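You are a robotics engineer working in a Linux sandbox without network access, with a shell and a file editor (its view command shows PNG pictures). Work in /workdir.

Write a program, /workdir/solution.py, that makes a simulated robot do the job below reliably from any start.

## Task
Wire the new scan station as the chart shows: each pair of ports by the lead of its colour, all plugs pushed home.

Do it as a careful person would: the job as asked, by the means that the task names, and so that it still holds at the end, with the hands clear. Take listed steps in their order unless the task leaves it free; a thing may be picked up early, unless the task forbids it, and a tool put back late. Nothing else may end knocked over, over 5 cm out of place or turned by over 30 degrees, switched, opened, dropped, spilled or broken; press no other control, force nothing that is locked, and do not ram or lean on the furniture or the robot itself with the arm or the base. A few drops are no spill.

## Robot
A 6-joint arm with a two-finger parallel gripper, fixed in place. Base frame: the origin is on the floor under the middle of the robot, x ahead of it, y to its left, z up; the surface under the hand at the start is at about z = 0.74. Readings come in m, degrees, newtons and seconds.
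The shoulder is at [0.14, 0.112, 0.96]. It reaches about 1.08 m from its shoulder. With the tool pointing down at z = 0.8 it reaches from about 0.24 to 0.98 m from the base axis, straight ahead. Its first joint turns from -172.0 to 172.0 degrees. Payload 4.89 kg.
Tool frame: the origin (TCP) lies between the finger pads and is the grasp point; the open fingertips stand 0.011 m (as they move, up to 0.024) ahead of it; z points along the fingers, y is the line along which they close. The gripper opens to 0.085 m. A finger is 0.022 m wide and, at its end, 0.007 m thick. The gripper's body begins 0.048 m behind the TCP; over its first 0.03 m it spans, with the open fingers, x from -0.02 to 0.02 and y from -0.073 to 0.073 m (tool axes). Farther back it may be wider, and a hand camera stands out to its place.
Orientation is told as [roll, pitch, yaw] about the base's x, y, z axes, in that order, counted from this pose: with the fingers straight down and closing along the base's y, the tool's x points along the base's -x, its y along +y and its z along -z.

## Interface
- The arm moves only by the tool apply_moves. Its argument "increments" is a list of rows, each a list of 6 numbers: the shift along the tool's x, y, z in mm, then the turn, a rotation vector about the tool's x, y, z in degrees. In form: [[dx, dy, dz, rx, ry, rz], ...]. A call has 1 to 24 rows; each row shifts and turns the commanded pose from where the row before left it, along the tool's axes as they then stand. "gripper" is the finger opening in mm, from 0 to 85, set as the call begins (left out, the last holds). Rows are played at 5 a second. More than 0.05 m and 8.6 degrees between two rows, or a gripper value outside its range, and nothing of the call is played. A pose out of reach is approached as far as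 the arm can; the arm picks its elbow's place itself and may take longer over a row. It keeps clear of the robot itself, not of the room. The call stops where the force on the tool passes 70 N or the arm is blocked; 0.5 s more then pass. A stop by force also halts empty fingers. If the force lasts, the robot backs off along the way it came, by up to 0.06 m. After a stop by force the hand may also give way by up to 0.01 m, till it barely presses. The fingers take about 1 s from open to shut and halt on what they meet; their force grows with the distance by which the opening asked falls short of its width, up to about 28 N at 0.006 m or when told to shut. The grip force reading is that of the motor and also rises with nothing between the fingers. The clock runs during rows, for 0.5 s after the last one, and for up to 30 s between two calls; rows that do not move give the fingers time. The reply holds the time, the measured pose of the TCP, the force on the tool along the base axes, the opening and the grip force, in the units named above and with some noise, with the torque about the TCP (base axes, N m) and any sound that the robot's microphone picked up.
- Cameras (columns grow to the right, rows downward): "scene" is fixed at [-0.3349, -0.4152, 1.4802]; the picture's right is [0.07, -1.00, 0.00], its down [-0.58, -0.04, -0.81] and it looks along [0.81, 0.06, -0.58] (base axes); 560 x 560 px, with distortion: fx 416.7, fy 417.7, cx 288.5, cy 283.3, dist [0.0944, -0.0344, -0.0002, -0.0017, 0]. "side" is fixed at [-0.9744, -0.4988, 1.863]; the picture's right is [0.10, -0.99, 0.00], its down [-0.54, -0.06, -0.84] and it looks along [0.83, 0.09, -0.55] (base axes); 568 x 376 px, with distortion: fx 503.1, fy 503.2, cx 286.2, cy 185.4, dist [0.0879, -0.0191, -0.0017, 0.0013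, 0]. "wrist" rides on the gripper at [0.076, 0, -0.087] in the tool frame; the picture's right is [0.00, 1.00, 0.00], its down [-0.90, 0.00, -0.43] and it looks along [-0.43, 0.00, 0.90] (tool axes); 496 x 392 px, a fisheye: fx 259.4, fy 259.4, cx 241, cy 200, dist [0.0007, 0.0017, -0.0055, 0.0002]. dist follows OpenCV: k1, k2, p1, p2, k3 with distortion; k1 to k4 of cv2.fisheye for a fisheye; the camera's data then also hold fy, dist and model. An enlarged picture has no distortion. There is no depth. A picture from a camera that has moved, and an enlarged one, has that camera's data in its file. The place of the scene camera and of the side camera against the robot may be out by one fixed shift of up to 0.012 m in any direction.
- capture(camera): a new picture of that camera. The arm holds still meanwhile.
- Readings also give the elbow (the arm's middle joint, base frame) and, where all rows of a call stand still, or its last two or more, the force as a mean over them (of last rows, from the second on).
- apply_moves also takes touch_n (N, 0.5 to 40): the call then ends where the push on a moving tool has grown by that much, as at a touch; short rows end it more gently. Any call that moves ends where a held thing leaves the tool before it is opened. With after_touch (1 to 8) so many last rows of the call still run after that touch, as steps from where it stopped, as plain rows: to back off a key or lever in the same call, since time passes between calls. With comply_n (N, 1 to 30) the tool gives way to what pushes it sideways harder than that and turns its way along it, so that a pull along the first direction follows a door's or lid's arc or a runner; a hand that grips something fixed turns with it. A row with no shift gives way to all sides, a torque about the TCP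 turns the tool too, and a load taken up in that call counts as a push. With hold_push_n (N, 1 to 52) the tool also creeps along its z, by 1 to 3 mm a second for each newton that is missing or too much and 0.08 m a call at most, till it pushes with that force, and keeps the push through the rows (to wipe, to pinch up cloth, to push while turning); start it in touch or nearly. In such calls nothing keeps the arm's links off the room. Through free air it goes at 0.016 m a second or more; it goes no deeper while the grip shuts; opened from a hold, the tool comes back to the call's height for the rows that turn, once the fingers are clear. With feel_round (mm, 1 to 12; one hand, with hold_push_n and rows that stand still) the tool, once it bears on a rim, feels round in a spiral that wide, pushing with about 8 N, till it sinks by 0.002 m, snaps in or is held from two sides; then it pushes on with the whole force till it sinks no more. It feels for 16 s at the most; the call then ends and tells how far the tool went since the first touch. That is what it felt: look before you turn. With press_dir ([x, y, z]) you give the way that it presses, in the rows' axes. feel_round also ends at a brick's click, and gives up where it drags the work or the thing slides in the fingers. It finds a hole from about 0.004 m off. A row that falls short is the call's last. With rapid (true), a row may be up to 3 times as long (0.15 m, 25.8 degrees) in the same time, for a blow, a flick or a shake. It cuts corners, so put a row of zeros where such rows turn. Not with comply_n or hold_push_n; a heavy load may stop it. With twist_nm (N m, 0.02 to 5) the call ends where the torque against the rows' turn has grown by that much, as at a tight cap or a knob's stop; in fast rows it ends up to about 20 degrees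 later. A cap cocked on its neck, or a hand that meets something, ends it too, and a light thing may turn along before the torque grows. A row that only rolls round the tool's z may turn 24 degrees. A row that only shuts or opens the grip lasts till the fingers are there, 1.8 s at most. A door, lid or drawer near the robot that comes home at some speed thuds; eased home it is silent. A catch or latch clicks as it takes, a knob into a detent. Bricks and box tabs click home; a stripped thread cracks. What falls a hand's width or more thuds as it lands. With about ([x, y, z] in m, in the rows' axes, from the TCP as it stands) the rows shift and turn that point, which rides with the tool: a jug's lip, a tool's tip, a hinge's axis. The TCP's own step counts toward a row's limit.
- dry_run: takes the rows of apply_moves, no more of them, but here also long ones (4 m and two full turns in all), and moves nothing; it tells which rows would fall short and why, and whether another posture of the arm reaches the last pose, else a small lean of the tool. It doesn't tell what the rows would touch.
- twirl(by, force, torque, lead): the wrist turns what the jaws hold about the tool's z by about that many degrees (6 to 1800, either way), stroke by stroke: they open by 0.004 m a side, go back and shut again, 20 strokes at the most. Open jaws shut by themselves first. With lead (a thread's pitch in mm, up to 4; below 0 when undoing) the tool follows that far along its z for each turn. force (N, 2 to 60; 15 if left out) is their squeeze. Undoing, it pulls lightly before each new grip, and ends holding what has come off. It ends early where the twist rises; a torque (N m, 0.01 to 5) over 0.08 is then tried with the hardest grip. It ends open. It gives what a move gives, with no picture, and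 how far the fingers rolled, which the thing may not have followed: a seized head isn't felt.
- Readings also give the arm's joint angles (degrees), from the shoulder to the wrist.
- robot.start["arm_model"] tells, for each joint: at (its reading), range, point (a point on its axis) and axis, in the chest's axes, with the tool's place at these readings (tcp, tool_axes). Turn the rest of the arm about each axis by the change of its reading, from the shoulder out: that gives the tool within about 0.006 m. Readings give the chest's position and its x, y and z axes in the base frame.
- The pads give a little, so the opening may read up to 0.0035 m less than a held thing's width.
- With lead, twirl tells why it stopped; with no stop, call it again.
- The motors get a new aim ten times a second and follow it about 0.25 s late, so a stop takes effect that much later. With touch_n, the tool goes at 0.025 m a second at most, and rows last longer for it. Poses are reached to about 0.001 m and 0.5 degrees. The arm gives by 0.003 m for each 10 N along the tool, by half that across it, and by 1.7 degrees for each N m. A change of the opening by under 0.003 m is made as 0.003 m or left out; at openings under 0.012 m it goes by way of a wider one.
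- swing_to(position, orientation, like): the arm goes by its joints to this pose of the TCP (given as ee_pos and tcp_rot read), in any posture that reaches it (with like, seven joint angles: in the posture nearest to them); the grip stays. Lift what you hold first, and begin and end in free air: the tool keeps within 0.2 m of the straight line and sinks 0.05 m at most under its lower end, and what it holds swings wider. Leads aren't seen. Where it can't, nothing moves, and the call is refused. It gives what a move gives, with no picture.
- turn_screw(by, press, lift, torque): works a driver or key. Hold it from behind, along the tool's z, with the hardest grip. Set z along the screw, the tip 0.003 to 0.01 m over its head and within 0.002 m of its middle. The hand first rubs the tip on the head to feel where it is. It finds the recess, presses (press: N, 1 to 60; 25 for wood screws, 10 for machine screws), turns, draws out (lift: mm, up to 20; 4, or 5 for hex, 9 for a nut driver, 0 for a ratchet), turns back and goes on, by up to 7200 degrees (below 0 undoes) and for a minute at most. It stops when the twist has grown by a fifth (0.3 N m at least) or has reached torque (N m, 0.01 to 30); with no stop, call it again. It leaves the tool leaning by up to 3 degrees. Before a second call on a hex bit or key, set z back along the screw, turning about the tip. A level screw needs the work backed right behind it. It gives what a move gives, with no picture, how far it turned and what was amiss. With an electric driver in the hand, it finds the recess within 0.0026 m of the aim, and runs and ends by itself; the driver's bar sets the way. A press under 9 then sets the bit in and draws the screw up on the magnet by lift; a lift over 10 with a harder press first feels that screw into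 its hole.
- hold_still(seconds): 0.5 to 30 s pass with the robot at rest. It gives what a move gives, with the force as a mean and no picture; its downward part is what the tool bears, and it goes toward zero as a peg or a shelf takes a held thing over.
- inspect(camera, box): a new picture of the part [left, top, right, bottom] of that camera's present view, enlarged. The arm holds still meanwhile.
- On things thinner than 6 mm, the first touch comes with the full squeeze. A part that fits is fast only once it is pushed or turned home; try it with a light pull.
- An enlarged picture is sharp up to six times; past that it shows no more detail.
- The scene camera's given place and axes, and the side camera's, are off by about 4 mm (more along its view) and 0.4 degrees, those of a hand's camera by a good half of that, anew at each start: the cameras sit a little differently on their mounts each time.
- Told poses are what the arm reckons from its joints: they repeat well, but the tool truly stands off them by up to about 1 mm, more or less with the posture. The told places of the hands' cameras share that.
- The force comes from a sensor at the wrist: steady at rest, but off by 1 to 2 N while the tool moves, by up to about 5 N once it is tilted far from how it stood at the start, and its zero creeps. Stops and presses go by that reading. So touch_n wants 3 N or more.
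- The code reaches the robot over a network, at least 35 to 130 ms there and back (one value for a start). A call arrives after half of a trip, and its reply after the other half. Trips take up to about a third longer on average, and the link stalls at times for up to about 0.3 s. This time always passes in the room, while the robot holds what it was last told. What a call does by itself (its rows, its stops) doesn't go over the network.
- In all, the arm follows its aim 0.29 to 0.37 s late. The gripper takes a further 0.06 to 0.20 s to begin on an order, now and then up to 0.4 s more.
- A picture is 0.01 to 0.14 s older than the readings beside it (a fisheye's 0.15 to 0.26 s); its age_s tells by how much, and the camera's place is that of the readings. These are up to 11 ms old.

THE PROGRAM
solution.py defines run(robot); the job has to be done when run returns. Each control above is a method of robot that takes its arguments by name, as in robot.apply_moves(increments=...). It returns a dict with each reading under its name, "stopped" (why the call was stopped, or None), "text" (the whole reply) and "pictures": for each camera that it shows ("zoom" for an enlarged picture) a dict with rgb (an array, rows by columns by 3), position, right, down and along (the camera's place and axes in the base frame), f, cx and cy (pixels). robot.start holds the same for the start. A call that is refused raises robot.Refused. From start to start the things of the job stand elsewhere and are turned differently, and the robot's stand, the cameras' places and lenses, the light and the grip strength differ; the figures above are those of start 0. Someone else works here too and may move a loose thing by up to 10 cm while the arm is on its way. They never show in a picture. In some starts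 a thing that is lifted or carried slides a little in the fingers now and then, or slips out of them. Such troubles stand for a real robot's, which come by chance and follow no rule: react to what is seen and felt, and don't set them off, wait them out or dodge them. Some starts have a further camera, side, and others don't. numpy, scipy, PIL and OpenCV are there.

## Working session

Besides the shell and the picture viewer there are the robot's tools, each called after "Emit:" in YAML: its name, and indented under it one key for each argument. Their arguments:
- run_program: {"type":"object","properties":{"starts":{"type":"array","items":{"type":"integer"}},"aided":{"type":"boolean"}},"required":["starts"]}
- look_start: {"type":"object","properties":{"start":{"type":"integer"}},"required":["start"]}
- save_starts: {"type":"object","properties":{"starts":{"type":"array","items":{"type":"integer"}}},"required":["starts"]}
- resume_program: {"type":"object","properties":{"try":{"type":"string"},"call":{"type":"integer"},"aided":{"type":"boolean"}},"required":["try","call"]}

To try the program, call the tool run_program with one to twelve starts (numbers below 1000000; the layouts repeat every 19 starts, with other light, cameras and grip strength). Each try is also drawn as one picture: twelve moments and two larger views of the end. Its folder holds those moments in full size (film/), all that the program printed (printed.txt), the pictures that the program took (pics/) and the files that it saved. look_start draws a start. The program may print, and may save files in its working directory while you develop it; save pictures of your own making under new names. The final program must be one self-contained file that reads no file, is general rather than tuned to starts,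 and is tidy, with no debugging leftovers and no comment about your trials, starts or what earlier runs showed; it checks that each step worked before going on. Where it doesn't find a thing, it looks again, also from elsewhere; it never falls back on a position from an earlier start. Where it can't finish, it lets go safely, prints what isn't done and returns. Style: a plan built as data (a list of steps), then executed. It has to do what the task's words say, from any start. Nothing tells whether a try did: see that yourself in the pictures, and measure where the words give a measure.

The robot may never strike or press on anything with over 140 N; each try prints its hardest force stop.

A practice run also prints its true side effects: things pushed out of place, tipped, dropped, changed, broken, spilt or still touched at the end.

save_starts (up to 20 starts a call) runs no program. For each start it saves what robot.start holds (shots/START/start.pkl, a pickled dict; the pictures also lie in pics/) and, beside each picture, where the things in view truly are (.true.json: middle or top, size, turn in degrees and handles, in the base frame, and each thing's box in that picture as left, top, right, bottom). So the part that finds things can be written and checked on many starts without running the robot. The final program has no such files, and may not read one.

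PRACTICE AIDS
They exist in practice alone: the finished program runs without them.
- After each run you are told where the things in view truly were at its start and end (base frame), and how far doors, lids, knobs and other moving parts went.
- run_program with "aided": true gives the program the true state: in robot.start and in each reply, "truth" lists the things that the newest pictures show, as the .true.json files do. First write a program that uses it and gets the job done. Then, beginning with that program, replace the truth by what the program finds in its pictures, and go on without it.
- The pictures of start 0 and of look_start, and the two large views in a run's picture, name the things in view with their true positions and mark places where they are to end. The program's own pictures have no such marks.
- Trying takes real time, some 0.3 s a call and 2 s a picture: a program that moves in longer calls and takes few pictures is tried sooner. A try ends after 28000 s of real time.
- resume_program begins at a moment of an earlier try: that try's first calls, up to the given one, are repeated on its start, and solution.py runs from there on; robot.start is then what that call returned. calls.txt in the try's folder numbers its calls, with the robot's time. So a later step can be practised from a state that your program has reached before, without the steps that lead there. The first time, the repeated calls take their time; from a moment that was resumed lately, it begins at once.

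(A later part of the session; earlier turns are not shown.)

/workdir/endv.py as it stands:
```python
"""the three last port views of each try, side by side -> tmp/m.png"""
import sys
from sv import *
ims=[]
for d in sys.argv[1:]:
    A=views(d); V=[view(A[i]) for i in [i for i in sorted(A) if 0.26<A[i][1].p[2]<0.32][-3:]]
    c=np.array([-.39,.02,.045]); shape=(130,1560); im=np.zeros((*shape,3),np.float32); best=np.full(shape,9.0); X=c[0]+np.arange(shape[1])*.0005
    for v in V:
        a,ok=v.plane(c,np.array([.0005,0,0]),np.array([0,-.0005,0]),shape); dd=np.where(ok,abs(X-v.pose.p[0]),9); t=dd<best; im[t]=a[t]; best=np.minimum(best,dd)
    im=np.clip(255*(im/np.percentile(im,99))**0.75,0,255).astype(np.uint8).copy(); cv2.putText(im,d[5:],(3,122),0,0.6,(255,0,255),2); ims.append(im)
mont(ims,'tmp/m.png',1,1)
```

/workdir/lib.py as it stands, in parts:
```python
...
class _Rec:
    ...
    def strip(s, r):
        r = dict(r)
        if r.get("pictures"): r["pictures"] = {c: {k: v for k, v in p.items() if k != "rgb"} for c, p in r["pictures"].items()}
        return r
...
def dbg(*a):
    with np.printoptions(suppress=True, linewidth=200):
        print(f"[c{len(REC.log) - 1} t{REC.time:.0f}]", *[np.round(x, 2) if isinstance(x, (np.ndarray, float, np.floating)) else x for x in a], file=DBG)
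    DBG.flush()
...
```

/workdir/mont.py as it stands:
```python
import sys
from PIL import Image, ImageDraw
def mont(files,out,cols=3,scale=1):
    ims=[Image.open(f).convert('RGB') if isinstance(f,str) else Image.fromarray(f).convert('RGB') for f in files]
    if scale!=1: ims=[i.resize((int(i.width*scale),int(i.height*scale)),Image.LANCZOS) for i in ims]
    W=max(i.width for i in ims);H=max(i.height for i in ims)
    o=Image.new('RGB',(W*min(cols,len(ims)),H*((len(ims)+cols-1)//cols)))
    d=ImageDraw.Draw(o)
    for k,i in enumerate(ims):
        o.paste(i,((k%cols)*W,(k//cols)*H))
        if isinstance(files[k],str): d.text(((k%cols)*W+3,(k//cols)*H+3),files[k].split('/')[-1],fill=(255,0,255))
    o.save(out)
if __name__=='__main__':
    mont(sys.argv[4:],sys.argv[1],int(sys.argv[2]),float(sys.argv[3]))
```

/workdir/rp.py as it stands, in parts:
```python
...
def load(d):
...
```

```bash
cd /workdir && python3 summ.py runs/014_start760008 runs/014_start23459 runs/014_start47516 runs/014_start95018 runs/014_start234569; python3 endv.py runs/014_*
```

```text
014_start760008 blu red red blu blu blu blu blu blu blu blu bla bla gre yel yel whi gre whi  | gaps -1.65 0.94 | min support [0.62, 0.84, 0.93] | snaps 18
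   c128 blue TERMINAL 1 [-175. -123. 5.5]: above [-173.77 -123.64 5.5 ] [79.4 0. 0. ] 0.64 moved [ 1.23 -0.64 0. ]
   c128 blue TERMINAL 1 [-175. -123. 5.5]: room 12 -10.8 (grips=1, tugs=[], )
   c128 blue TERMINAL 1 [-175. -123. 5.5]: tug (24, 3, 0, 60, 24, -5.8, 12.0)
   c131 blue TERMINAL 1 [-175. -123. 5.5]: landed False [ 0.75 -5.27 12.36]
   c133 blue TERMINAL 1 [-175. -123. 5.5]: TROUBLE a finger landed on something
   c147 blue TERMINAL 1 [-175. -124. 5.5]: above [-173.8 -123.55 5.5 ] [79.5 0. 0. ] 0.64 moved [1.2 0.45 0. ]
   c147 blue TERMINAL 1 [-175. -124. 5.5]: room 12 -10.69 (grips=1, tugs=[3], )
   c147 blue TERMINAL 1 [-175. -124. 5.5]: tug (24, 5, 60, 60, 24, -2.9, -1.3)
   c150 blue TERMINAL 1 [-175. -124. 5.5]: landed False [ 0.37 -5.27 12.26]
   c152 blue TERMINAL 1 [-175. -124. 5.5]: TROUBLE a finger landed on something
   c166 blue TERMINAL 1 [-175. -124. 5.5]: above [-173.65 -123.57 5.5 ] [79.8 0. 0. ] 0.62 moved [1.35 0.43 0. ]
   c166 blue TERMINAL 1 [-175. -124. 5.5]: room 12 -10.62 (grips=1, tugs=[3, 5], )
   c166 blue TERMINAL 1 [-175. -124. 5.5]: tug (24, 4, 60, 60, 24, -5.6, 8.3)
   c169 blue TERMINAL 1 [-175. -124. 5.5]: landed False [ 0.53 -4.7 12.26]
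   c171 blue TERMINAL 1 [-175. -124. 5.5]: TROUBLE a finger landed on something
   c185 blue TERMINAL 1 [-175. -123. 5.5]: above [-173.45 -123.24 5.5 ] [79.7 0. 0. ] 0.62 moved [ 1.55 -0.24 0. ]
   c185 blue TERMINAL 1 [-175. -123. 5.5]: room 28 -10.85 (grips=1, tugs=[3, 5, 4], )
   c192 blue TERMINAL 1 [-175. -123. 5.5]: TROUBLE the fingers do not hold the blue plug well
   c206 blue TERMINAL 1 [-175. -123. 5.5]: above [-173.54 -122.86 5.5 ] [80.1 0. 0. ] 0.65 moved [1.46 0.14 0. ]
   c206 blue TERMINAL 1 [-175. -123. 5.5]: room 28 -10.9 (grips=2, tugs=[3, 5, 4], hindered=True)
   c206 blue TERMINAL 1 [-175. -123. 5.5]: tug (24, 6, 60, 0, 0, -1.8, -16.5)
   c209 blue TERMINAL 1 [-175. -123. 5.5]: landed False [ 0.41 0.29 12.33]
   c211 blue TERMINAL 1 [-175. -123. 5.5]: TROUBLE a finger landed on something
   c225 blue TERMINAL 1 [-175. -123. 5.5]: above [-173.44 -122.99 5.5 ] [80. 0. 0.] 0.67 moved [1.56 0.01 0. ]
   c225 blue TERMINAL 1 [-175. -123. 5.5]: room 12 -10.85 (grips=2, tugs=[3, 5, 4, 6], )
   c225 blue TERMINAL 1 [-175. -123. 5.5]: tug (24, 3, 0, 60, 24, -6.0, 12.0)
   c228 blue TERMINAL 1 [-175. -123. 5.5]: landed False [ 0.32 -5.34 12.36]
   c230 blue TERMINAL 1 [-175. -123. 5.5]: TROUBLE a finger landed on something
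   c244 blue TERMINAL 1 [-174. -123. 5.5]: above [-172.72 -122.3 5.5 ] [79.8 0. 0. ] 0.69 moved [1.28 0.7 0. ]
   c244 blue TERMINAL 1 [-174. -123. 5.5]: room 12 -10.85 (grips=2, tugs=[3, 5, 4, 6, 3], )
   c244 blue TERMINAL 1 [-174. -123. 5.5]: tug (24, 2, 0, 45, 24, -7.0, 12.0)
   c365 yellow TERMINAL LAN [192. -68. 7.]: close [191.27 -67.87 7.08] [91.4 0.5 -0. ] 0.84
   c439 green SCANNER USB [ 133. -102. 5.5: room 28 2.39 (grips=1, tugs=[], )
   c487 white SCALE USB [ 265. -181. 5.5]: in port POWER B [-1.41 -1.65 0. ] [85.7 0. 0. ] 1.0
014_start23459 red blu blu blu red red yel red red red red yel gre gre gre gre red red red red red red red red red gre red red gre gre red red red gre blu bla bla whi whi  | gaps 0.0 1.06 | min support [0.81, 0.83, 0.88] | snaps 18
   c78 blue TERMINAL 1 [-161. -148. 5.5]: room 20 -0.35 (grips=1, tugs=[], )
   c78 blue TERMINAL 1 [-161. -148. 5.5]: tug (24, 1, 20, 15, 0, 22.5, 12.0)
   c118 red TERMINAL DC [ 28. -100. 6.5]: room 12 -2.84 (grips=1, tugs=[], )
   c118 red TERMINAL DC [ 28. -100. 6.5]: tug (24, 0, -20, 15, 0, 12.5, 12.0)
   c133 red TERMINAL DC [ 12. -82. 6.5]: room 12 -4.57 (grips=1, tugs=[0], )
   c133 red TERMINAL DC [ 12. -82. 6.5]: tug (24, 0, 20, 30, 0, 2.9, 12.0)
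   c150 yellow TERMINAL LAN [246. -66. 7.]: close [245.64 -65.84 7.01] [88. 0.5 -0. ] 0.83
   c156 yellow TERMINAL LAN [246. -66. 7.]: held [-0.2 -0.72 -0.01] [ 0.3 -3.1 0.1] 1.0
   c175 red TERMINAL DC [ -14. -104. 6.5]: room 12 -8.11 (grips=1, tugs=[0, 0], )
   c175 red TERMINAL DC [ -14. -104. 6.5]: tug (24, 0, 20, 30, 0, 2.9, 12.0)
   c190 red TERMINAL DC [ -39. -126. 6.5]: room 12 -8.4 (grips=1, tugs=[0, 0, 0], )
   c194 red TERMINAL DC [ -39. -126. 6.5]: landed False [ 0.96 -1.27 6.95]
   c196 red TERMINAL DC [ -39. -126. 6.5]: TROUBLE a finger landed on something
   c204 red TERMINAL DC [ -38. -127. 6.5]: room 12 -7.82 (grips=2, tugs=[0, 0, 0], hindered=True)
   c204 red TERMINAL DC [ -38. -127. 6.5]: tug (24, 0, 20, 30, 12, 3.0, 12.0)
   c219 red TERMINAL DC [ -63. -149. 6.5]: room 12 -8.05 (grips=2, tugs=[0, 0, 0, 0], )
   c219 red TERMINAL DC [ -63. -149. 6.5]: tug (24, 0, 20, 30, 24, -0.1, 12.0)
   c236 yellow NETWORK LAN [325. -68. 7.]: close [325.04 -68.05 6.98] [84.1 0.7 -0.2] 0.84
   c260 green SCANNER USB [ 143. -115. 5.5: room 20 -4.97 (grips=1, tugs=[], )
   c260 green SCANNER USB [ 143. -115. 5.5: tug (24, 1, 40, 15, 0, 5.7, 12.0)
   c301 green TERMINAL 3 [ -68. -130. 5.5]: room 28 -10.13 (grips=1, tugs=[], )
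   c301 green TERMINAL 3 [ -68. -130. 5.5]: tug (23, 5, 0, -60, 24, -2.0, 1.1)
   c316 green TERMINAL 3 [-62. -94. 5.5]: room 12 -9.29 (grips=1, tugs=[5], )
   c316 green TERMINAL 3 [-62. -94. 5.5]: tug (23, 7, 40, 0, 0, 9.6, -9.6)
   c331 red TERMINAL DC [ -32. -107. 6.5]: room 12 -8.16 (grips=2, tugs=[0, 0, 0, 0, 0], )
   c331 red TERMINAL DC [ -32. -107. 6.5]: tug (24, 0, 0, 30, 24, 1.2, 12.0)
   c346 red TERMINAL DC [ -40. -134. 6.5]: room 20 -9.05 (grips=2, tugs=[0, 0, 0, 0, 0, 0], )
   c351 red TERMINAL DC [ -40. -134. 6.5]: landed False [ 1.72 -0.31 6.79]
   c353 red TERMINAL DC [ -40. -134. 6.5]: TROUBLE a finger landed on something
   c361 red TERMINAL DC [ -41. -135. 6.5]: room 12 -8.52 (grips=3, tugs=[0, 0, 0, 0, 0, 0], hindered=True)
   c361 red TERMINAL DC [ -41. -135. 6.5]: tug (24, 7, 80, 0, 0, 13.4, -13.1)
   c384 red TERMINAL DC [ -22. -281. 6.5]: TROUBLE a pose is out of reach
   c393 red TERMINAL DC [ -22. -281. 6.5]: room 12 8.12 (grips=4, tugs=[0, 0, 0, 0, 0, 0, 7], hindered=True)
   c393 red TERMINAL DC [ -22. -281. 6.5]: tug (14, 3, 80, 0, 0, 7.8, 3.5)
   c397 red TERMINAL DC [ -22. -281. 6.5]: TROUBLE a pose is out of reach
   c414 red TERMINAL DC [ -22. -281. 6.5]: TROUBLE a pose is out of reach
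   c423 red TERMINAL DC [ -22. -282. 6.5]: room 12 8.14 (grips=5, tugs=[0, 0, 0, 0, 0, 0, 7, 3], hindered=True)
   c423 red TERMINAL DC [ -22. -282. 6.5]: tug (13, 4, 80, 0, 0, 17.5, 3.6)
   c427 red TERMINAL DC [ -22. -282. 6.5]: TROUBLE a pose is out of reach
   c439 red TERMINAL DC [ -23. -282. 6.5]: close [ -22.85 -283.04 6.66] [-105.2 -7.4 -0. ] 1.0
   c444 red TERMINAL DC [ -23. -282. 6.5]: TROUBLE a pose is out of reach
   c453 red TERMINAL DC [ -22. -282. 6.5]: room 12 8.24 (grips=6, tugs=[0, 0, 0, 0, 0, 0, 7, 3, 4], hindered=True)
   c453 red TERMINAL DC [ -22. -282. 6.5]: tug (13, 5, 80, 0, 0, 24.0, 3.7)
   c470 green TERMINAL 3 [ -33. -125. 5.5]: room 28 -5.04 (grips=1, tugs=[5, 7], )
   c470 green TERMINAL 3 [ -33. -125. 5.5]: tug (23, 4, 20, 60, 0, 5.4, 3.2)
   c485 red TERMINAL DC [ 1. -225. 6.5]: room 28 -5.34 (grips=6, tugs=[0, 0, 0, 0, 0, 0, 7, 3, 4, 5], )
   c485 red TERMINAL DC [ 1. -225. 6.5]: tug (24, 2, 60, 30, 12, 1.8, 3.1)
   c502 red TERMINAL DC [ 10. -152. 6.5]: above [ 10.21 -151.14 6.5 ] [-72.3 0. 0. ] 0.81 moved [0.21 0.86 0. ]
   c502 red TERMINAL DC [ 10. -152. 6.5]: room 20 -5.92 (grips=6, tugs=[0, 0, 0, 0, 0, 0, 7, 3, 4, 5, 2], )
   c502 red TERMINAL DC [ 10. -152. 6.5]: tug (24, 0, -20, -30, 0, 3.8, 12.0)
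   c519 green TERMINAL 3 [ -45. -137. 5.5]: room 28 -5.38 (grips=1, tugs=[5, 7, 4], )
   c521 green TERMINAL 3 [ -45. -137. 5.5]: close [ -46.56 -136.85 6.24] [145.8 7.1 0.1] 0.93
   c527 green TERMINAL 3 [ -45. -137. 5.5]: held [ 5.93 -0.39 0.19] [ 0.7 -4.5 0.2] 0.94
   c531 green TERMINAL 3 [ -45. -137. 5.5]: TROUBLE the green plug has slid in the fingers
   c539 green TERMINAL 3 [ -45. -134. 5.5]: room 28 -5.49 (grips=2, tugs=[5, 7, 4], )
   c539 green TERMINAL 3 [ -45. -134. 5.5]: tug (22, 4, 20, 60, 0, 3.2, 3.7)
   c554 red TERMINAL DC [ 0. -235. 6.5]: room 12 0.24 (grips=6, tugs=[0, 0, 0, 0, 0, 0, 7, 3, 4, 5, 2, 0], )
   c554 red TERMINAL DC [ 0. -235. 6.5]: tug (17, 4, 80, 60, 0, 3.1, 2.3)
   c571 red TERMINAL DC [ 38. -98. 6.5]: room 20 -3.83 (grips=6, tugs=[0, 0, 0, 0, 0, 0, 7, 3, 4, 5, 2, 0, 4], )
   c571 red TERMINAL DC [ 38. -98. 6.5]: tug (24, 5, 0, -30, 24, -1.2, -7.4)
   c582 red TERMINAL DC [ 38. -98. 6.5]: in port TERMINAL 1 [0. 0. 0.] [90. 0. 0.] 0.0
   c584 red TERMINAL DC [ 38. -98. 6.5]: in port TERMINAL 1 [0. 0. 0.] [90. 0. 0.] 0.0
   c596 red TERMINAL DC [ 60. -97. 6.5]: close [ 61.09 -96.93 6.6 ] [-4.6 -0. 6.2] 1.0
014_start47516 bla bla blu blu blu red red yel yel gre gre gre gre gre gre gre whi whi  | gaps -0.53 1.14 | min support [0.78, 0.96, 0.93] | snaps 15
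   c101 blue PRINTER USB [-210. -122. 5.5]: room 12 -8.26 (grips=1, tugs=[], )
   c101 blue PRINTER USB [-210. -122. 5.5]: tug (24, 1, 20, -30, 0, 11.4, 12.0)
   c142 red POWER B [-10. -60. 6.5]: room 28 6.1 (grips=1, tugs=[], )
   c245 green TERMINAL 3 [ -85. -124. 5.5]: above [ -85.08 -123.85 5.5 ] [115.5 0. 0. ] 0.78 moved [-0.08 0.15 0. ]
   c245 green TERMINAL 3 [ -85. -124. 5.5]: room 12 -10.48 (grips=1, tugs=[], )
   c245 green TERMINAL 3 [ -85. -124. 5.5]: tug (24, 4, 60, -60, 24, -0.5, 6.8)
   c260 green TERMINAL 3 [ -45. -172. 5.5]: room 12 -7.42 (grips=1, tugs=[4], )
   c260 green TERMINAL 3 [ -45. -172. 5.5]: tug (24, 0, -20, 15, 0, 3.6, 9.4)
   c275 green TERMINAL 3 [ -69. -165. 5.5]: room 12 -7.48 (grips=1, tugs=[4, 0], )
   c275 green TERMINAL 3 [ -69. -165. 5.5]: tug (24, 3, 0, 45, 0, 10.0, 8.4)
   c316 green TERMINAL 3 [-103. -207. 5.5]: room 28 -4.88 (grips=1, tugs=[4, 0, 3], )
   c323 green TERMINAL 3 [-103. -207. 5.5]: TROUBLE the fingers do not hold the green plug well
   c331 green TERMINAL 3 [-101. -210. 5.5]: room 28 -5.35 (grips=2, tugs=[4, 0, 3], hindered=True)
   c331 green TERMINAL 3 [-101. -210. 5.5]: tug (23, 2, 60, 0, 0, 12.6, 4.1)
014_start95018 bla bla blu blu red red yel yel gre gre whi whi gre gre gre whi  | gaps 0.32 0.98 | min support [0.79, 0.81, 0.97] | snaps 18
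   c180 yellow TERMINAL LAN [230. -94. 7.]: close [228.28 -93.49 7.05] [99.2 0.4 0.1] 0.81
   c232 green TERMINAL 3 [ -85. -133. 5.5]: above [ -86.26 -130.52 5.5 ] [114.4 0. 0. ] 0.79 moved [-1.26 2.48 0. ]
   c232 green TERMINAL 3 [ -85. -133. 5.5]: room 20 -10.59 (grips=1, tugs=[], )
   c232 green TERMINAL 3 [ -85. -133. 5.5]: tug (24, 4, 60, -60, 24, 0.5, 0.4)
   c247 green TERMINAL 3 [ -46. -176. 5.5]: room 28 -8.21 (grips=1, tugs=[4], )
   c247 green TERMINAL 3 [ -46. -176. 5.5]: tug (24, 0, -20, 15, 0, 3.6, 8.8)
   c262 white TERMINAL 2 [ 158. -170. 5.5]: room 12 -7.96 (grips=1, tugs=[], )
   c262 white TERMINAL 2 [ 158. -170. 5.5]: tug (24, 2, 0, 30, 0, 2.6, 6.5)
   c286 white TERMINAL 2 [ 139. -187. 5.5]: held [-0.49 1.14 -0.09] [ 0.1 -3.1 0.1] 1.0
   c303 green TERMINAL 3 [ -70. -168. 5.5]: room 12 -6.53 (grips=1, tugs=[4, 0], )
   c303 green TERMINAL 3 [ -70. -168. 5.5]: tug (24, 2, 0, 30, 0, 1.6, 7.6)
   c318 green TERMINAL 3 [ -93. -181. 5.5]: room 12 -5.24 (grips=1, tugs=[4, 0, 2], )
014_start234569 yel yel gre gre red blu red blu blu bla bla whi whi  | gaps 0.3 0.9 | min support [0.98, 1.0, 0.97] | snaps 17
   c229 blue TERMINAL 1 [-141. -105. 5.5]: room 12 -9.77 (grips=1, tugs=[], )
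   c229 blue TERMINAL 1 [-141. -105. 5.5]: tug (24, 0, 0, -30, 0, 2.1, 10.7)
   c282 black POWER A [-303. -96. 6.5]: room 20 1.99 (grips=1, tugs=[], )
```

View /workdir/tmp/m.png

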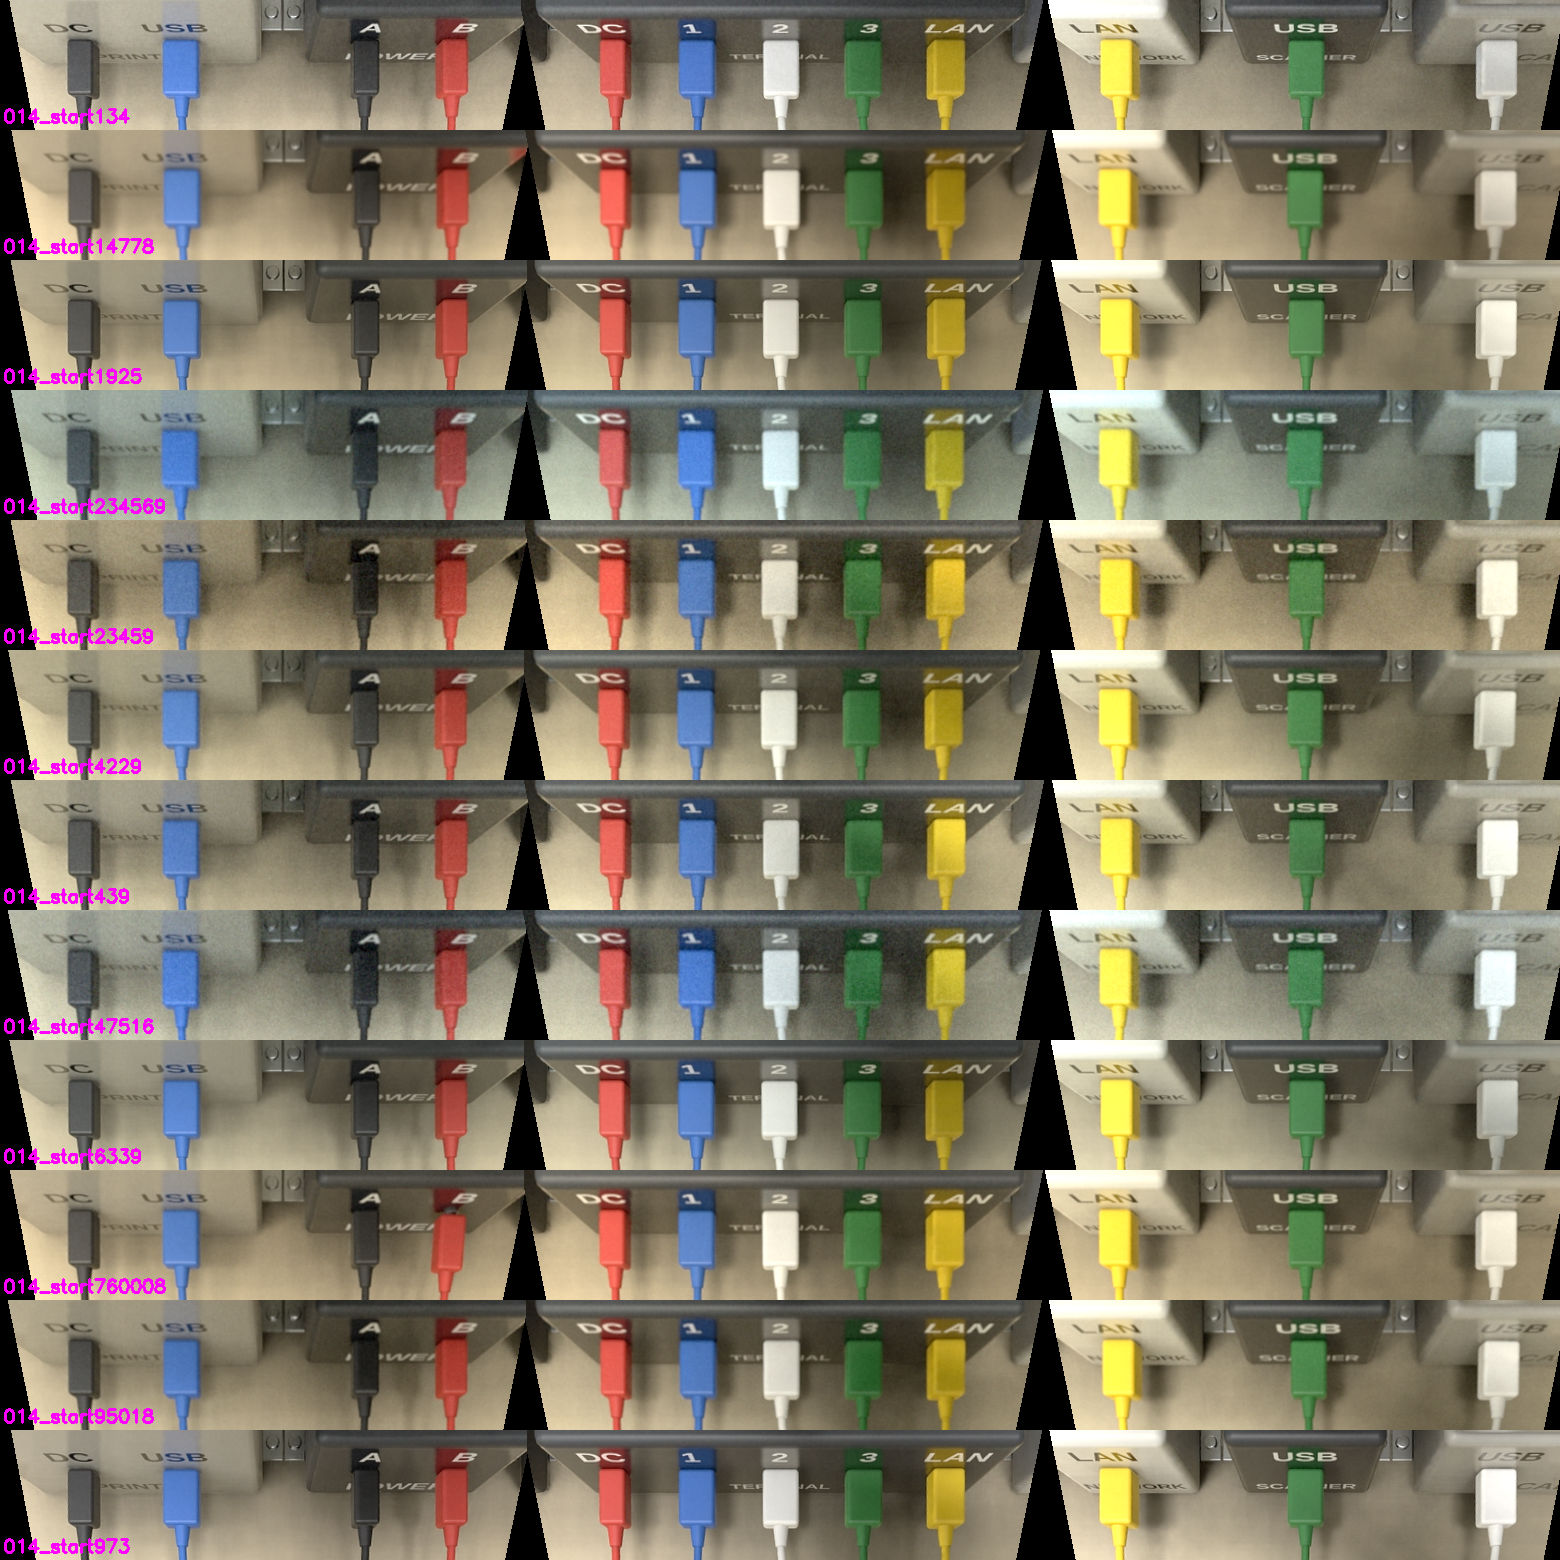

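```bash
cd /workdir && grep -n "in port\|pop" runs/014_start760008/dbg.txt | cut -c1-150; grep -n "== red" -A16 runs/014_start760008/dbg.txt | grep -v spots | cut -c1-170 | head -40; python3 - <<'E'
import json
L=json.load(open('runs/014_start760008/log.json'))
for i,(n,kw,r) in enumerate(L):
    if r.get('heard') and 'snap' not in str(r['heard']): print(i,n,r['heard'])
    if r.get('stopped'): print(i,'stopped',r['stopped'][:60],r['ft_force'])
E
cat calls.py sv.py pic.py
```

```text
392:[c483 t831]  in port SCANNER USB [0.11 0.54 0.  ] [89.7  0.   0. ] 1.0
393:[c483 t831]  in port NETWORK LAN [-0.36  0.6   0.  ] [90.5  0.   0. ] 1.0
394:[c483 t831]  in port SCALE USB [-0.49  0.43  0.  ] [89.7  0.   0. ] 0.97
395:[c485 t834]  in port TERMINAL 1 [-0.39  0.36  0.  ] [90.2  0.   0. ] 1.0
396:[c485 t834]  in port TERMINAL DC [-0.08  0.51  0.  ] [90.2  0.   0. ] 1.0
397:[c485 t834]  in port TERMINAL 3 [-0.39  0.62  0.  ] [90.3  0.   0. ] 0.99
398:[c485 t834]  in port TERMINAL LAN [-0.35  0.26  0.  ] [90.1  0.   0. ] 1.0
399:[c485 t834]  in port TERMINAL 2 [0.02 0.26 0.  ] [90.2  0.   0. ] 1.0
400:[c487 t837]  in port PRINTER DC [0.14 0.69 0.  ] [90.4  0.   0. ] 1.0
401:[c487 t837]  in port POWER A [0.12 0.94 0.  ] [90.6  0.   0. ] 0.98
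402:[c487 t837]  in port PRINTER USB [-0.17  0.73  0.  ] [90.5  0.   0. ] 1.0
403:[c487 t837]  in port POWER B [-1.41 -1.65  0.  ] [85.7  0.   0. ] 1.0
404:[c489 t839]  in port POWER B [-0.86 -1.01  0.  ] [86.7  0.   0. ] 1.0
46:[c65 t102] == red POWER B [ -99.  -122.     6.5]
51-[c67 t107]  above [ -98.9  -122.16    6.5 ] [92.4  0.   0. ] 1.0 moved [ 0.1  -0.16  0.  ]
52-[c67 t107]  room 12 36.07 Effort(grips=1, tugs=[], hindered=False)
53-[c69 t110]  close [ -98.98 -122.2     6.47] [92.3  0.8  0.1] 1.0
54-[c71 t114]  landed True [ 0.42 -0.5  -0.26]
55-[c72 t116]  grip 12.8 [-3.5   0.35 21.54]
56-[c75 t122]  held [0.28 0.35 0.14] [-0.1 -0.  -0. ] 1.0
57-[c75 t122]  port True [ 0.    0.   -0.03]
58-[c77 t126]  push 3.66 [-0.36 -7.28 -0.1 ] set()
59-[c78 t127]  push 6.1 [ -0.   -13.58   1.2 ] set()
60-[c79 t129]  push 10.52 [  0.63 -14.21   1.1 ] {'snap'}
61-[c80 t131]  ease 10.48 [-1.63 -4.31 -0.9 ] {'snap'}
62-[c81 t132]  ease 10.52 [-0.71 -1.13 -1.2 ] {'snap'}
--
76:[c95 t153] == red TERMINAL DC [ -19.  -118.     6.5]
80-[c97 t158]  above [ -18.65 -117.9     6.5 ] [78.1  0.   0. ] 1.0 moved [0.35 0.1  0.  ]
81-[c97 t158]  room 12 29.06 Effort(grips=1, tugs=[], hindered=False)
82-[c99 t161]  close [ -18.8  -117.51    6.55] [77.7  0.4 -0.3] 1.0
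83-[c101 t166]  landed True [-0.02  0.05  0.47]
84-[c102 t168]  grip 12.8 [-2.92 -0.1  22.2 ]
85-[c105 t173]  held [0.19 0.31 0.16] [-0.1 -0.4 -0.1] 1.0
86-[c105 t173]  port True [0.08 0.   0.13]
87-[c109 t180]  push 3.68 [ 0.42 -5.09  0.1 ] set()
88-[c110 t182]  push 6.5 [  1.69 -12.73   2.3 ] set()
89-[c111 t184]  push 10.88 [  1.76 -15.06   0.2 ] {'snap'}
90-[c112 t185]  ease 10.89 [-0.   -0.14 -2.9 ] {'snap'}
131 stopped stopped in row 4: the force on the tool changed by as much a [-0.5, 0.9, 1.2]
150 stopped stopped in row 4: the force on the tool changed by as much a [0.4, 0.1, 1.4]
169 stopped stopped in row 4: the force on the tool changed by as much a [0.4, -0.1, 1.5]
209 stopped stopped in row 5: the force on the tool changed by as much a [-0.1, -0.4, 1.5]
228 stopped stopped in row 4: the force on the tool changed by as much a [-0.9, 0.6, 1.7]
"""python3 calls.py RUN a b : calls a..b in the station frame"""
import sys,rp,sv,numpy as np
from lib import *
d=sys.argv[1]; st,fix=sv.frame(d); log=rp.load(d); inv=st.inverse()
for i in range(int(sys.argv[2]),min(int(sys.argv[3])+1,len(log))):
    n,kw,r=log[i]
    if 'ee_pos' not in r: print(i,n); continue
    R=inv.R@Rotation.from_euler("xyz", r["tcp_rot"], degrees=True).as_matrix()
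    print(i,n,len(kw.get('increments',[])),{k:v for k,v in kw.items() if k not in('increments','camera','box')},'t',round(r['time']),np.round(inv(r['ee_pos'])/MM,1),'F',np.round(inv.R@r['ft_force'],1),'w',round(r['gripper_width']*1e3,1),r.get('grasp_force'),r['stopped'] or '',r.get('heard') or '')
"""orthophoto of each survey of a run: python3 sv.py RUN [out]"""
import os,sys,rp,re,numpy as np,cv2
from lib import *
from mont import mont
def frame(d):
    m=re.search(r'station \[(.*?)\] (\S+) fix \[(.*?)\](?: \[(.*?)\] rot)?',open(d+('/dbg.txt' if os.path.exists(d+'/dbg.txt') else '/printed.txt')).read())
    st=Pose(np.array(m[1].split(),float)*MM,turn('z',float(m[2]))); fix=HERE.nudged([*map(float,m[3].split()),*(map(float,m[4].split()) if m[4] else (0,0,0))])
    return st,fix
def views(d):
    st,fix=frame(d); log=rp.load(d); out={}
    for i,(n,kw,r) in enumerate(log):
        if i and r.get('pictures'):
            p=list(r['pictures'].values())[0]
            if p['file']: out[i]=(p,st.inverse()*View(dict(p,rgb=np.zeros((2,2,3)))).pose*fix)
    return out
def view(e): return View(rp.fill({'pictures':{'a':e[0]}})['pictures']['a'],e[1])
def ortho(V,h=0.009):
    shape=(400,1180); corner=np.array([-.56,-.37,h]); im=np.zeros((*shape,3),np.float32); best=np.full(shape,9.0); X=corner[0]+np.arange(shape[1])*MM
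    for v in V:
        a,ok=v.plane(corner,np.array([MM,0,0]),np.array([0,MM,0]),shape); d=np.where(ok,abs(X-v.pose.p[0]),9); t=d<best; im[t]=a[t]; best=np.minimum(best,d)
    return np.clip(im[::-1]*1.3,0,255).astype(np.uint8).copy()
def surveys(d):
    A=views(d); S=[i for i,e in A.items() if 0.42<e[1].p[2]<0.47 and 'zoom' in e[0]['file'] and abs(e[1].R[2,2])>0.9]
    G=[]
    for i in S:
        if G and i-G[-1][-1]<=3 and len(G[-1])<3: G[-1].append(i)
        else: G.append([i])
    return A,G
if __name__=='__main__':
    d=sys.argv[1]; A,G=surveys(d); ims=[]
    sel=[int(x) for x in sys.argv[2].split(',')] if len(sys.argv)>2 else range(len(G))
    for g in [G[k] for k in sel]:
        im=ortho([view(A[i]) for i in g]); cv2.putText(im,f'c{g[-1]}',(5,390),0,0.9,(255,0,255),2); ims.append(im)
    print(G); mont(ims,'tmp/sv.png',2,0.8)
"""python3 pic.py RUN call,call,.. [size] [cols] -> tmp/m.png (pictures turned upright)"""
import sys,rp,cv2,numpy as np
from mont import mont
d=sys.argv[1]; log=rp.load(d); S=int(sys.argv[3]) if len(sys.argv)>3 else 450; ims=[]
for c in map(int,sys.argv[2].split(',')):
    while not log[c][2].get('pictures'): c-=1
    im=cv2.imread(list(log[c][2]['pictures'].values())[0]['file'])[::-1,::-1,::-1]
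    im=np.clip(255*(cv2.resize(im,(S,S),interpolation=cv2.INTER_AREA)*1.3/255)**0.8,0,255).astype(np.uint8).copy(); cv2.putText(im,f'c{c}',(3,16),0,0.6,(255,0,255),2); ims.append(im)
mont(ims,'tmp/m.png',int(sys.argv[4]) if len(sys.argv)>4 else 4,1)
```

```bash
cd /workdir && python3 - <<'E'
import glob,re,numpy as np
V=[]
for d in sorted(glob.glob('runs/01[34]_*')):
    for ln in open(d+'/dbg.txt'):
        if 'in port' in ln:
            t=ln[ln.index('] ')+2:]; v=[float(x) for x in re.findall(r'-?\d+\.?\d*(?:e[-+]\d+)?',t[t.index('['):])]
            V.append((d,t[:t.index('[')].strip(),v))
A=np.array([v for _,_,v in V]); print(len(A))
ok=A[:,6]>0.5
for k,n in ((0,'x'),(1,'y'),(3,'yaw'),(6,'sup')): print(n,np.percentile(A[ok,k],[0,0.5,2,10,50,90,98,99.5,100]).round(2))
for d,n,v in V:
    if v[1]<-0.1 or abs(v[3]-90)>1.2 or abs(v[0])>0.8: print(d,n,v)
E
```

```text
296
x [-1.78 -1.47 -0.89 -0.59 -0.12  0.25  0.5   0.9   1.34]
y [-1.65 -0.79 -0.1   0.32  0.65  1.02  1.28  1.39  1.56]
yaw [85.7  87.3  88.99 89.6  90.1  90.5  90.71 90.85 93.  ]
sup [0.83 0.83 0.85 0.94 1.   1.   1.   1.   1.  ]
runs/013_start0 in port POWER B [-0.47, 0.43, 0.0, 88.0, 0.0, 0.0, 1.0]
runs/013_start18 in port TERMINAL DC [0.18, -0.14, 0.0, 90.6, 0.0, 0.0, 1.0]
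runs/013_start18 in port TERMINAL LAN [0.2, -0.18, 0.0, 90.1, 0.0, 0.0, 1.0]
runs/013_start18 in port TERMINAL 2 [-0.05, -0.26, 0.0, 90.2, 0.0, 0.0, 1.0]
runs/013_start7 in port SCALE USB [-0.83, 0.46, 0.0, 89.1, 0.0, 0.0, 0.98]
runs/013_start8 in port PRINTER USB [-0.86, 0.62, 0.0, 90.1, 0.0, 0.0, 0.98]
runs/013_start9 in port TERMINAL 1 [-1.53, 0.49, 0.0, 93.0, 0.0, 0.0, 0.89]
runs/014_start14778 in port SCALE USB [-0.85, 0.42, 0.0, 89.4, 0.0, 0.0, 0.99]
runs/014_start234569 in port SCANNER USB [-0.83, 0.6, 0.0, 89.7, 0.0, 0.0, 0.97]
runs/014_start234569 in port PRINTER USB [-0.87, 0.39, 0.0, 90.7, 0.0, 0.0, 0.99]
runs/014_start4229 in port SCALE USB [-1.22, 0.38, 0.0, 88.2, 0.0, 0.0, 0.98]
runs/014_start4229 in port TERMINAL 3 [-0.86, 0.96, 0.0, 90.5, 0.0, 0.0, 0.96]
runs/014_start4229 in port TERMINAL LAN [-1.02, 0.72, 0.0, 90.1, 0.0, 0.0, 1.0]
runs/014_start47516 in port SCALE USB [-1.05, 0.59, 0.0, 88.6, 0.0, 0.0, 0.98]
runs/014_start47516 in port TERMINAL 3 [-0.08, -0.53, 0.0, 89.5, 0.0, 0.0, 0.96]
runs/014_start760008 in port POWER B [-1.41, -1.65, 0.0, 85.7, 0.0, 0.0, 1.0]
runs/014_start760008 in port POWER B [-0.86, -1.01, 0.0, 86.7, 0.0, 0.0, 1.0]
runs/014_start95018 in port SCANNER USB [1.13, 0.41, 0.0, 90.2, 0.0, 0.0, 0.99]
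runs/014_start95018 in port NETWORK LAN [1.34, 0.57, 0.0, 90.6, 0.0, 0.0, 1.0]
runs/014_start973 in port TERMINAL 1 [-1.78, 0.71, 0.0, 90.6, 0.0, 0.0, 0.94]
```

```bash
cd /workdir && python3 sv.py runs/014_start760008 2,3,4,5,9,10,11,12 && python3 calls.py runs/014_start760008 77 94 | cut -c1-170;  python3 calls.py runs/014_start760008 128 133 | cut -c1-170
```

```text
[[24, 26, 28], [30, 32, 34], [55, 57, 59], [61, 63, 65], [85, 87, 89], [91, 93, 95], [116, 118, 120], [122, 124, 126], [135, 137, 139], [141, 143, 145], [154, 156, 158], [160, 162, 164], [173, 175, 177], [179, 181], [194, 196, 198], [200, 202, 204], [213, 215, 217], [219, 221, 223], [232, 234, 236], [238, 240, 242], [255, 257, 259], [281, 283, 285], [308, 310, 312], [332, 334, 336], [357, 359, 361], [382, 384, 386], [408, 410, 412], [433, 435, 437], [458, 460, 462]]
77 apply_moves 7 {} t 126 [-162.2  -28.9   59.8] F [ 0.4 -6.6  0.8] w 12.8 37.9  
78 apply_moves 5 {} t 127 [-162.5  -26.3   60.1] F [  0.8 -12.9   2.1] w 12.8 37.8  
79 apply_moves 5 {} t 129 [-162.6  -21.9   60. ] F [  1.4 -13.6   2. ] w 12.8 37.6  snap
80 apply_moves 3 {} t 131 [-162.4  -22.    59.9] F [-0.8 -3.7  0. ] w 12.8 38.5  
81 apply_moves 3 {} t 132 [-162.4  -22.    59.9] F [ 0.1 -0.5 -0.3] w 12.8 37.4  
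82 apply_moves 4 {'gripper': 21.0} t 134 [-162.4  -22.    59.9] F [0.2 0.1 0.1] w 20.9 0.1  
83 apply_moves 5 {'gripper': 21.0} t 136 [-162.4  -32.6  106.7] F [0.  0.  0.1] w 20.9 0.0  
84 apply_moves 10 {} t 138 [-300.1 -107.6  367. ] F [0.6 0.1 0.2] w 20.9 0.0  
85 inspect
86 apply_moves 10 {} t 141 [  20.  -105.4  368.4] F [ 0.3 -0.3  0.1] w 20.9 0.0  
87 inspect
88 apply_moves 9 {} t 144 [ 330.  -105.4  366.8] F [0.2 1.1 0.1] w 20.9 0.0  
89 inspect
90 apply_moves 6 {} t 148 [ 430.6 -198.7  351.4] F [ 0.6  0.8 -0.6] w 20.9 0.0  
91 inspect
92 apply_moves 9 {} t 150 [ 119.3 -200.4  351.7] F [0.9 0.5 0.4] w 20.9 0.1  
93 inspect
94 apply_moves 10 {} t 153 [-200.  -199.2  352.3] F [0.6 0.1 0.3] w 20.9 0.1  
128 inspect
129 apply_moves 8 {'gripper': 16.0} t 214 [-175.9 -219.6   71.4] F [-0.1  0.6  1.5] w 15.6 0.2  
130 apply_moves 4 {} t 216 [-176.9 -208.3   42.8] F [-0.9  0.1  1. ] w 15.6 0.1  
131 apply_moves 8 {'touch_n': 6} t 217 [-176.4 -206.6   39.8] F [-0.3 -1.   1.2] w 16.1 0.1 stopped in row 4: the force on the tool changed by as much as was asked; the c
132 apply_moves 4 {'gripper': 24.099999999999998} t 219 [-176.4 -206.6   39.8] F [-0.4 -0.4  0.6] w 24.0 0.0  
133 apply_moves 5 {'gripper': 24.099999999999998} t 221 [-175.1 -226.2   83.7] F [-0.6 -0.2  0.7] w 24.0 0.0  
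```

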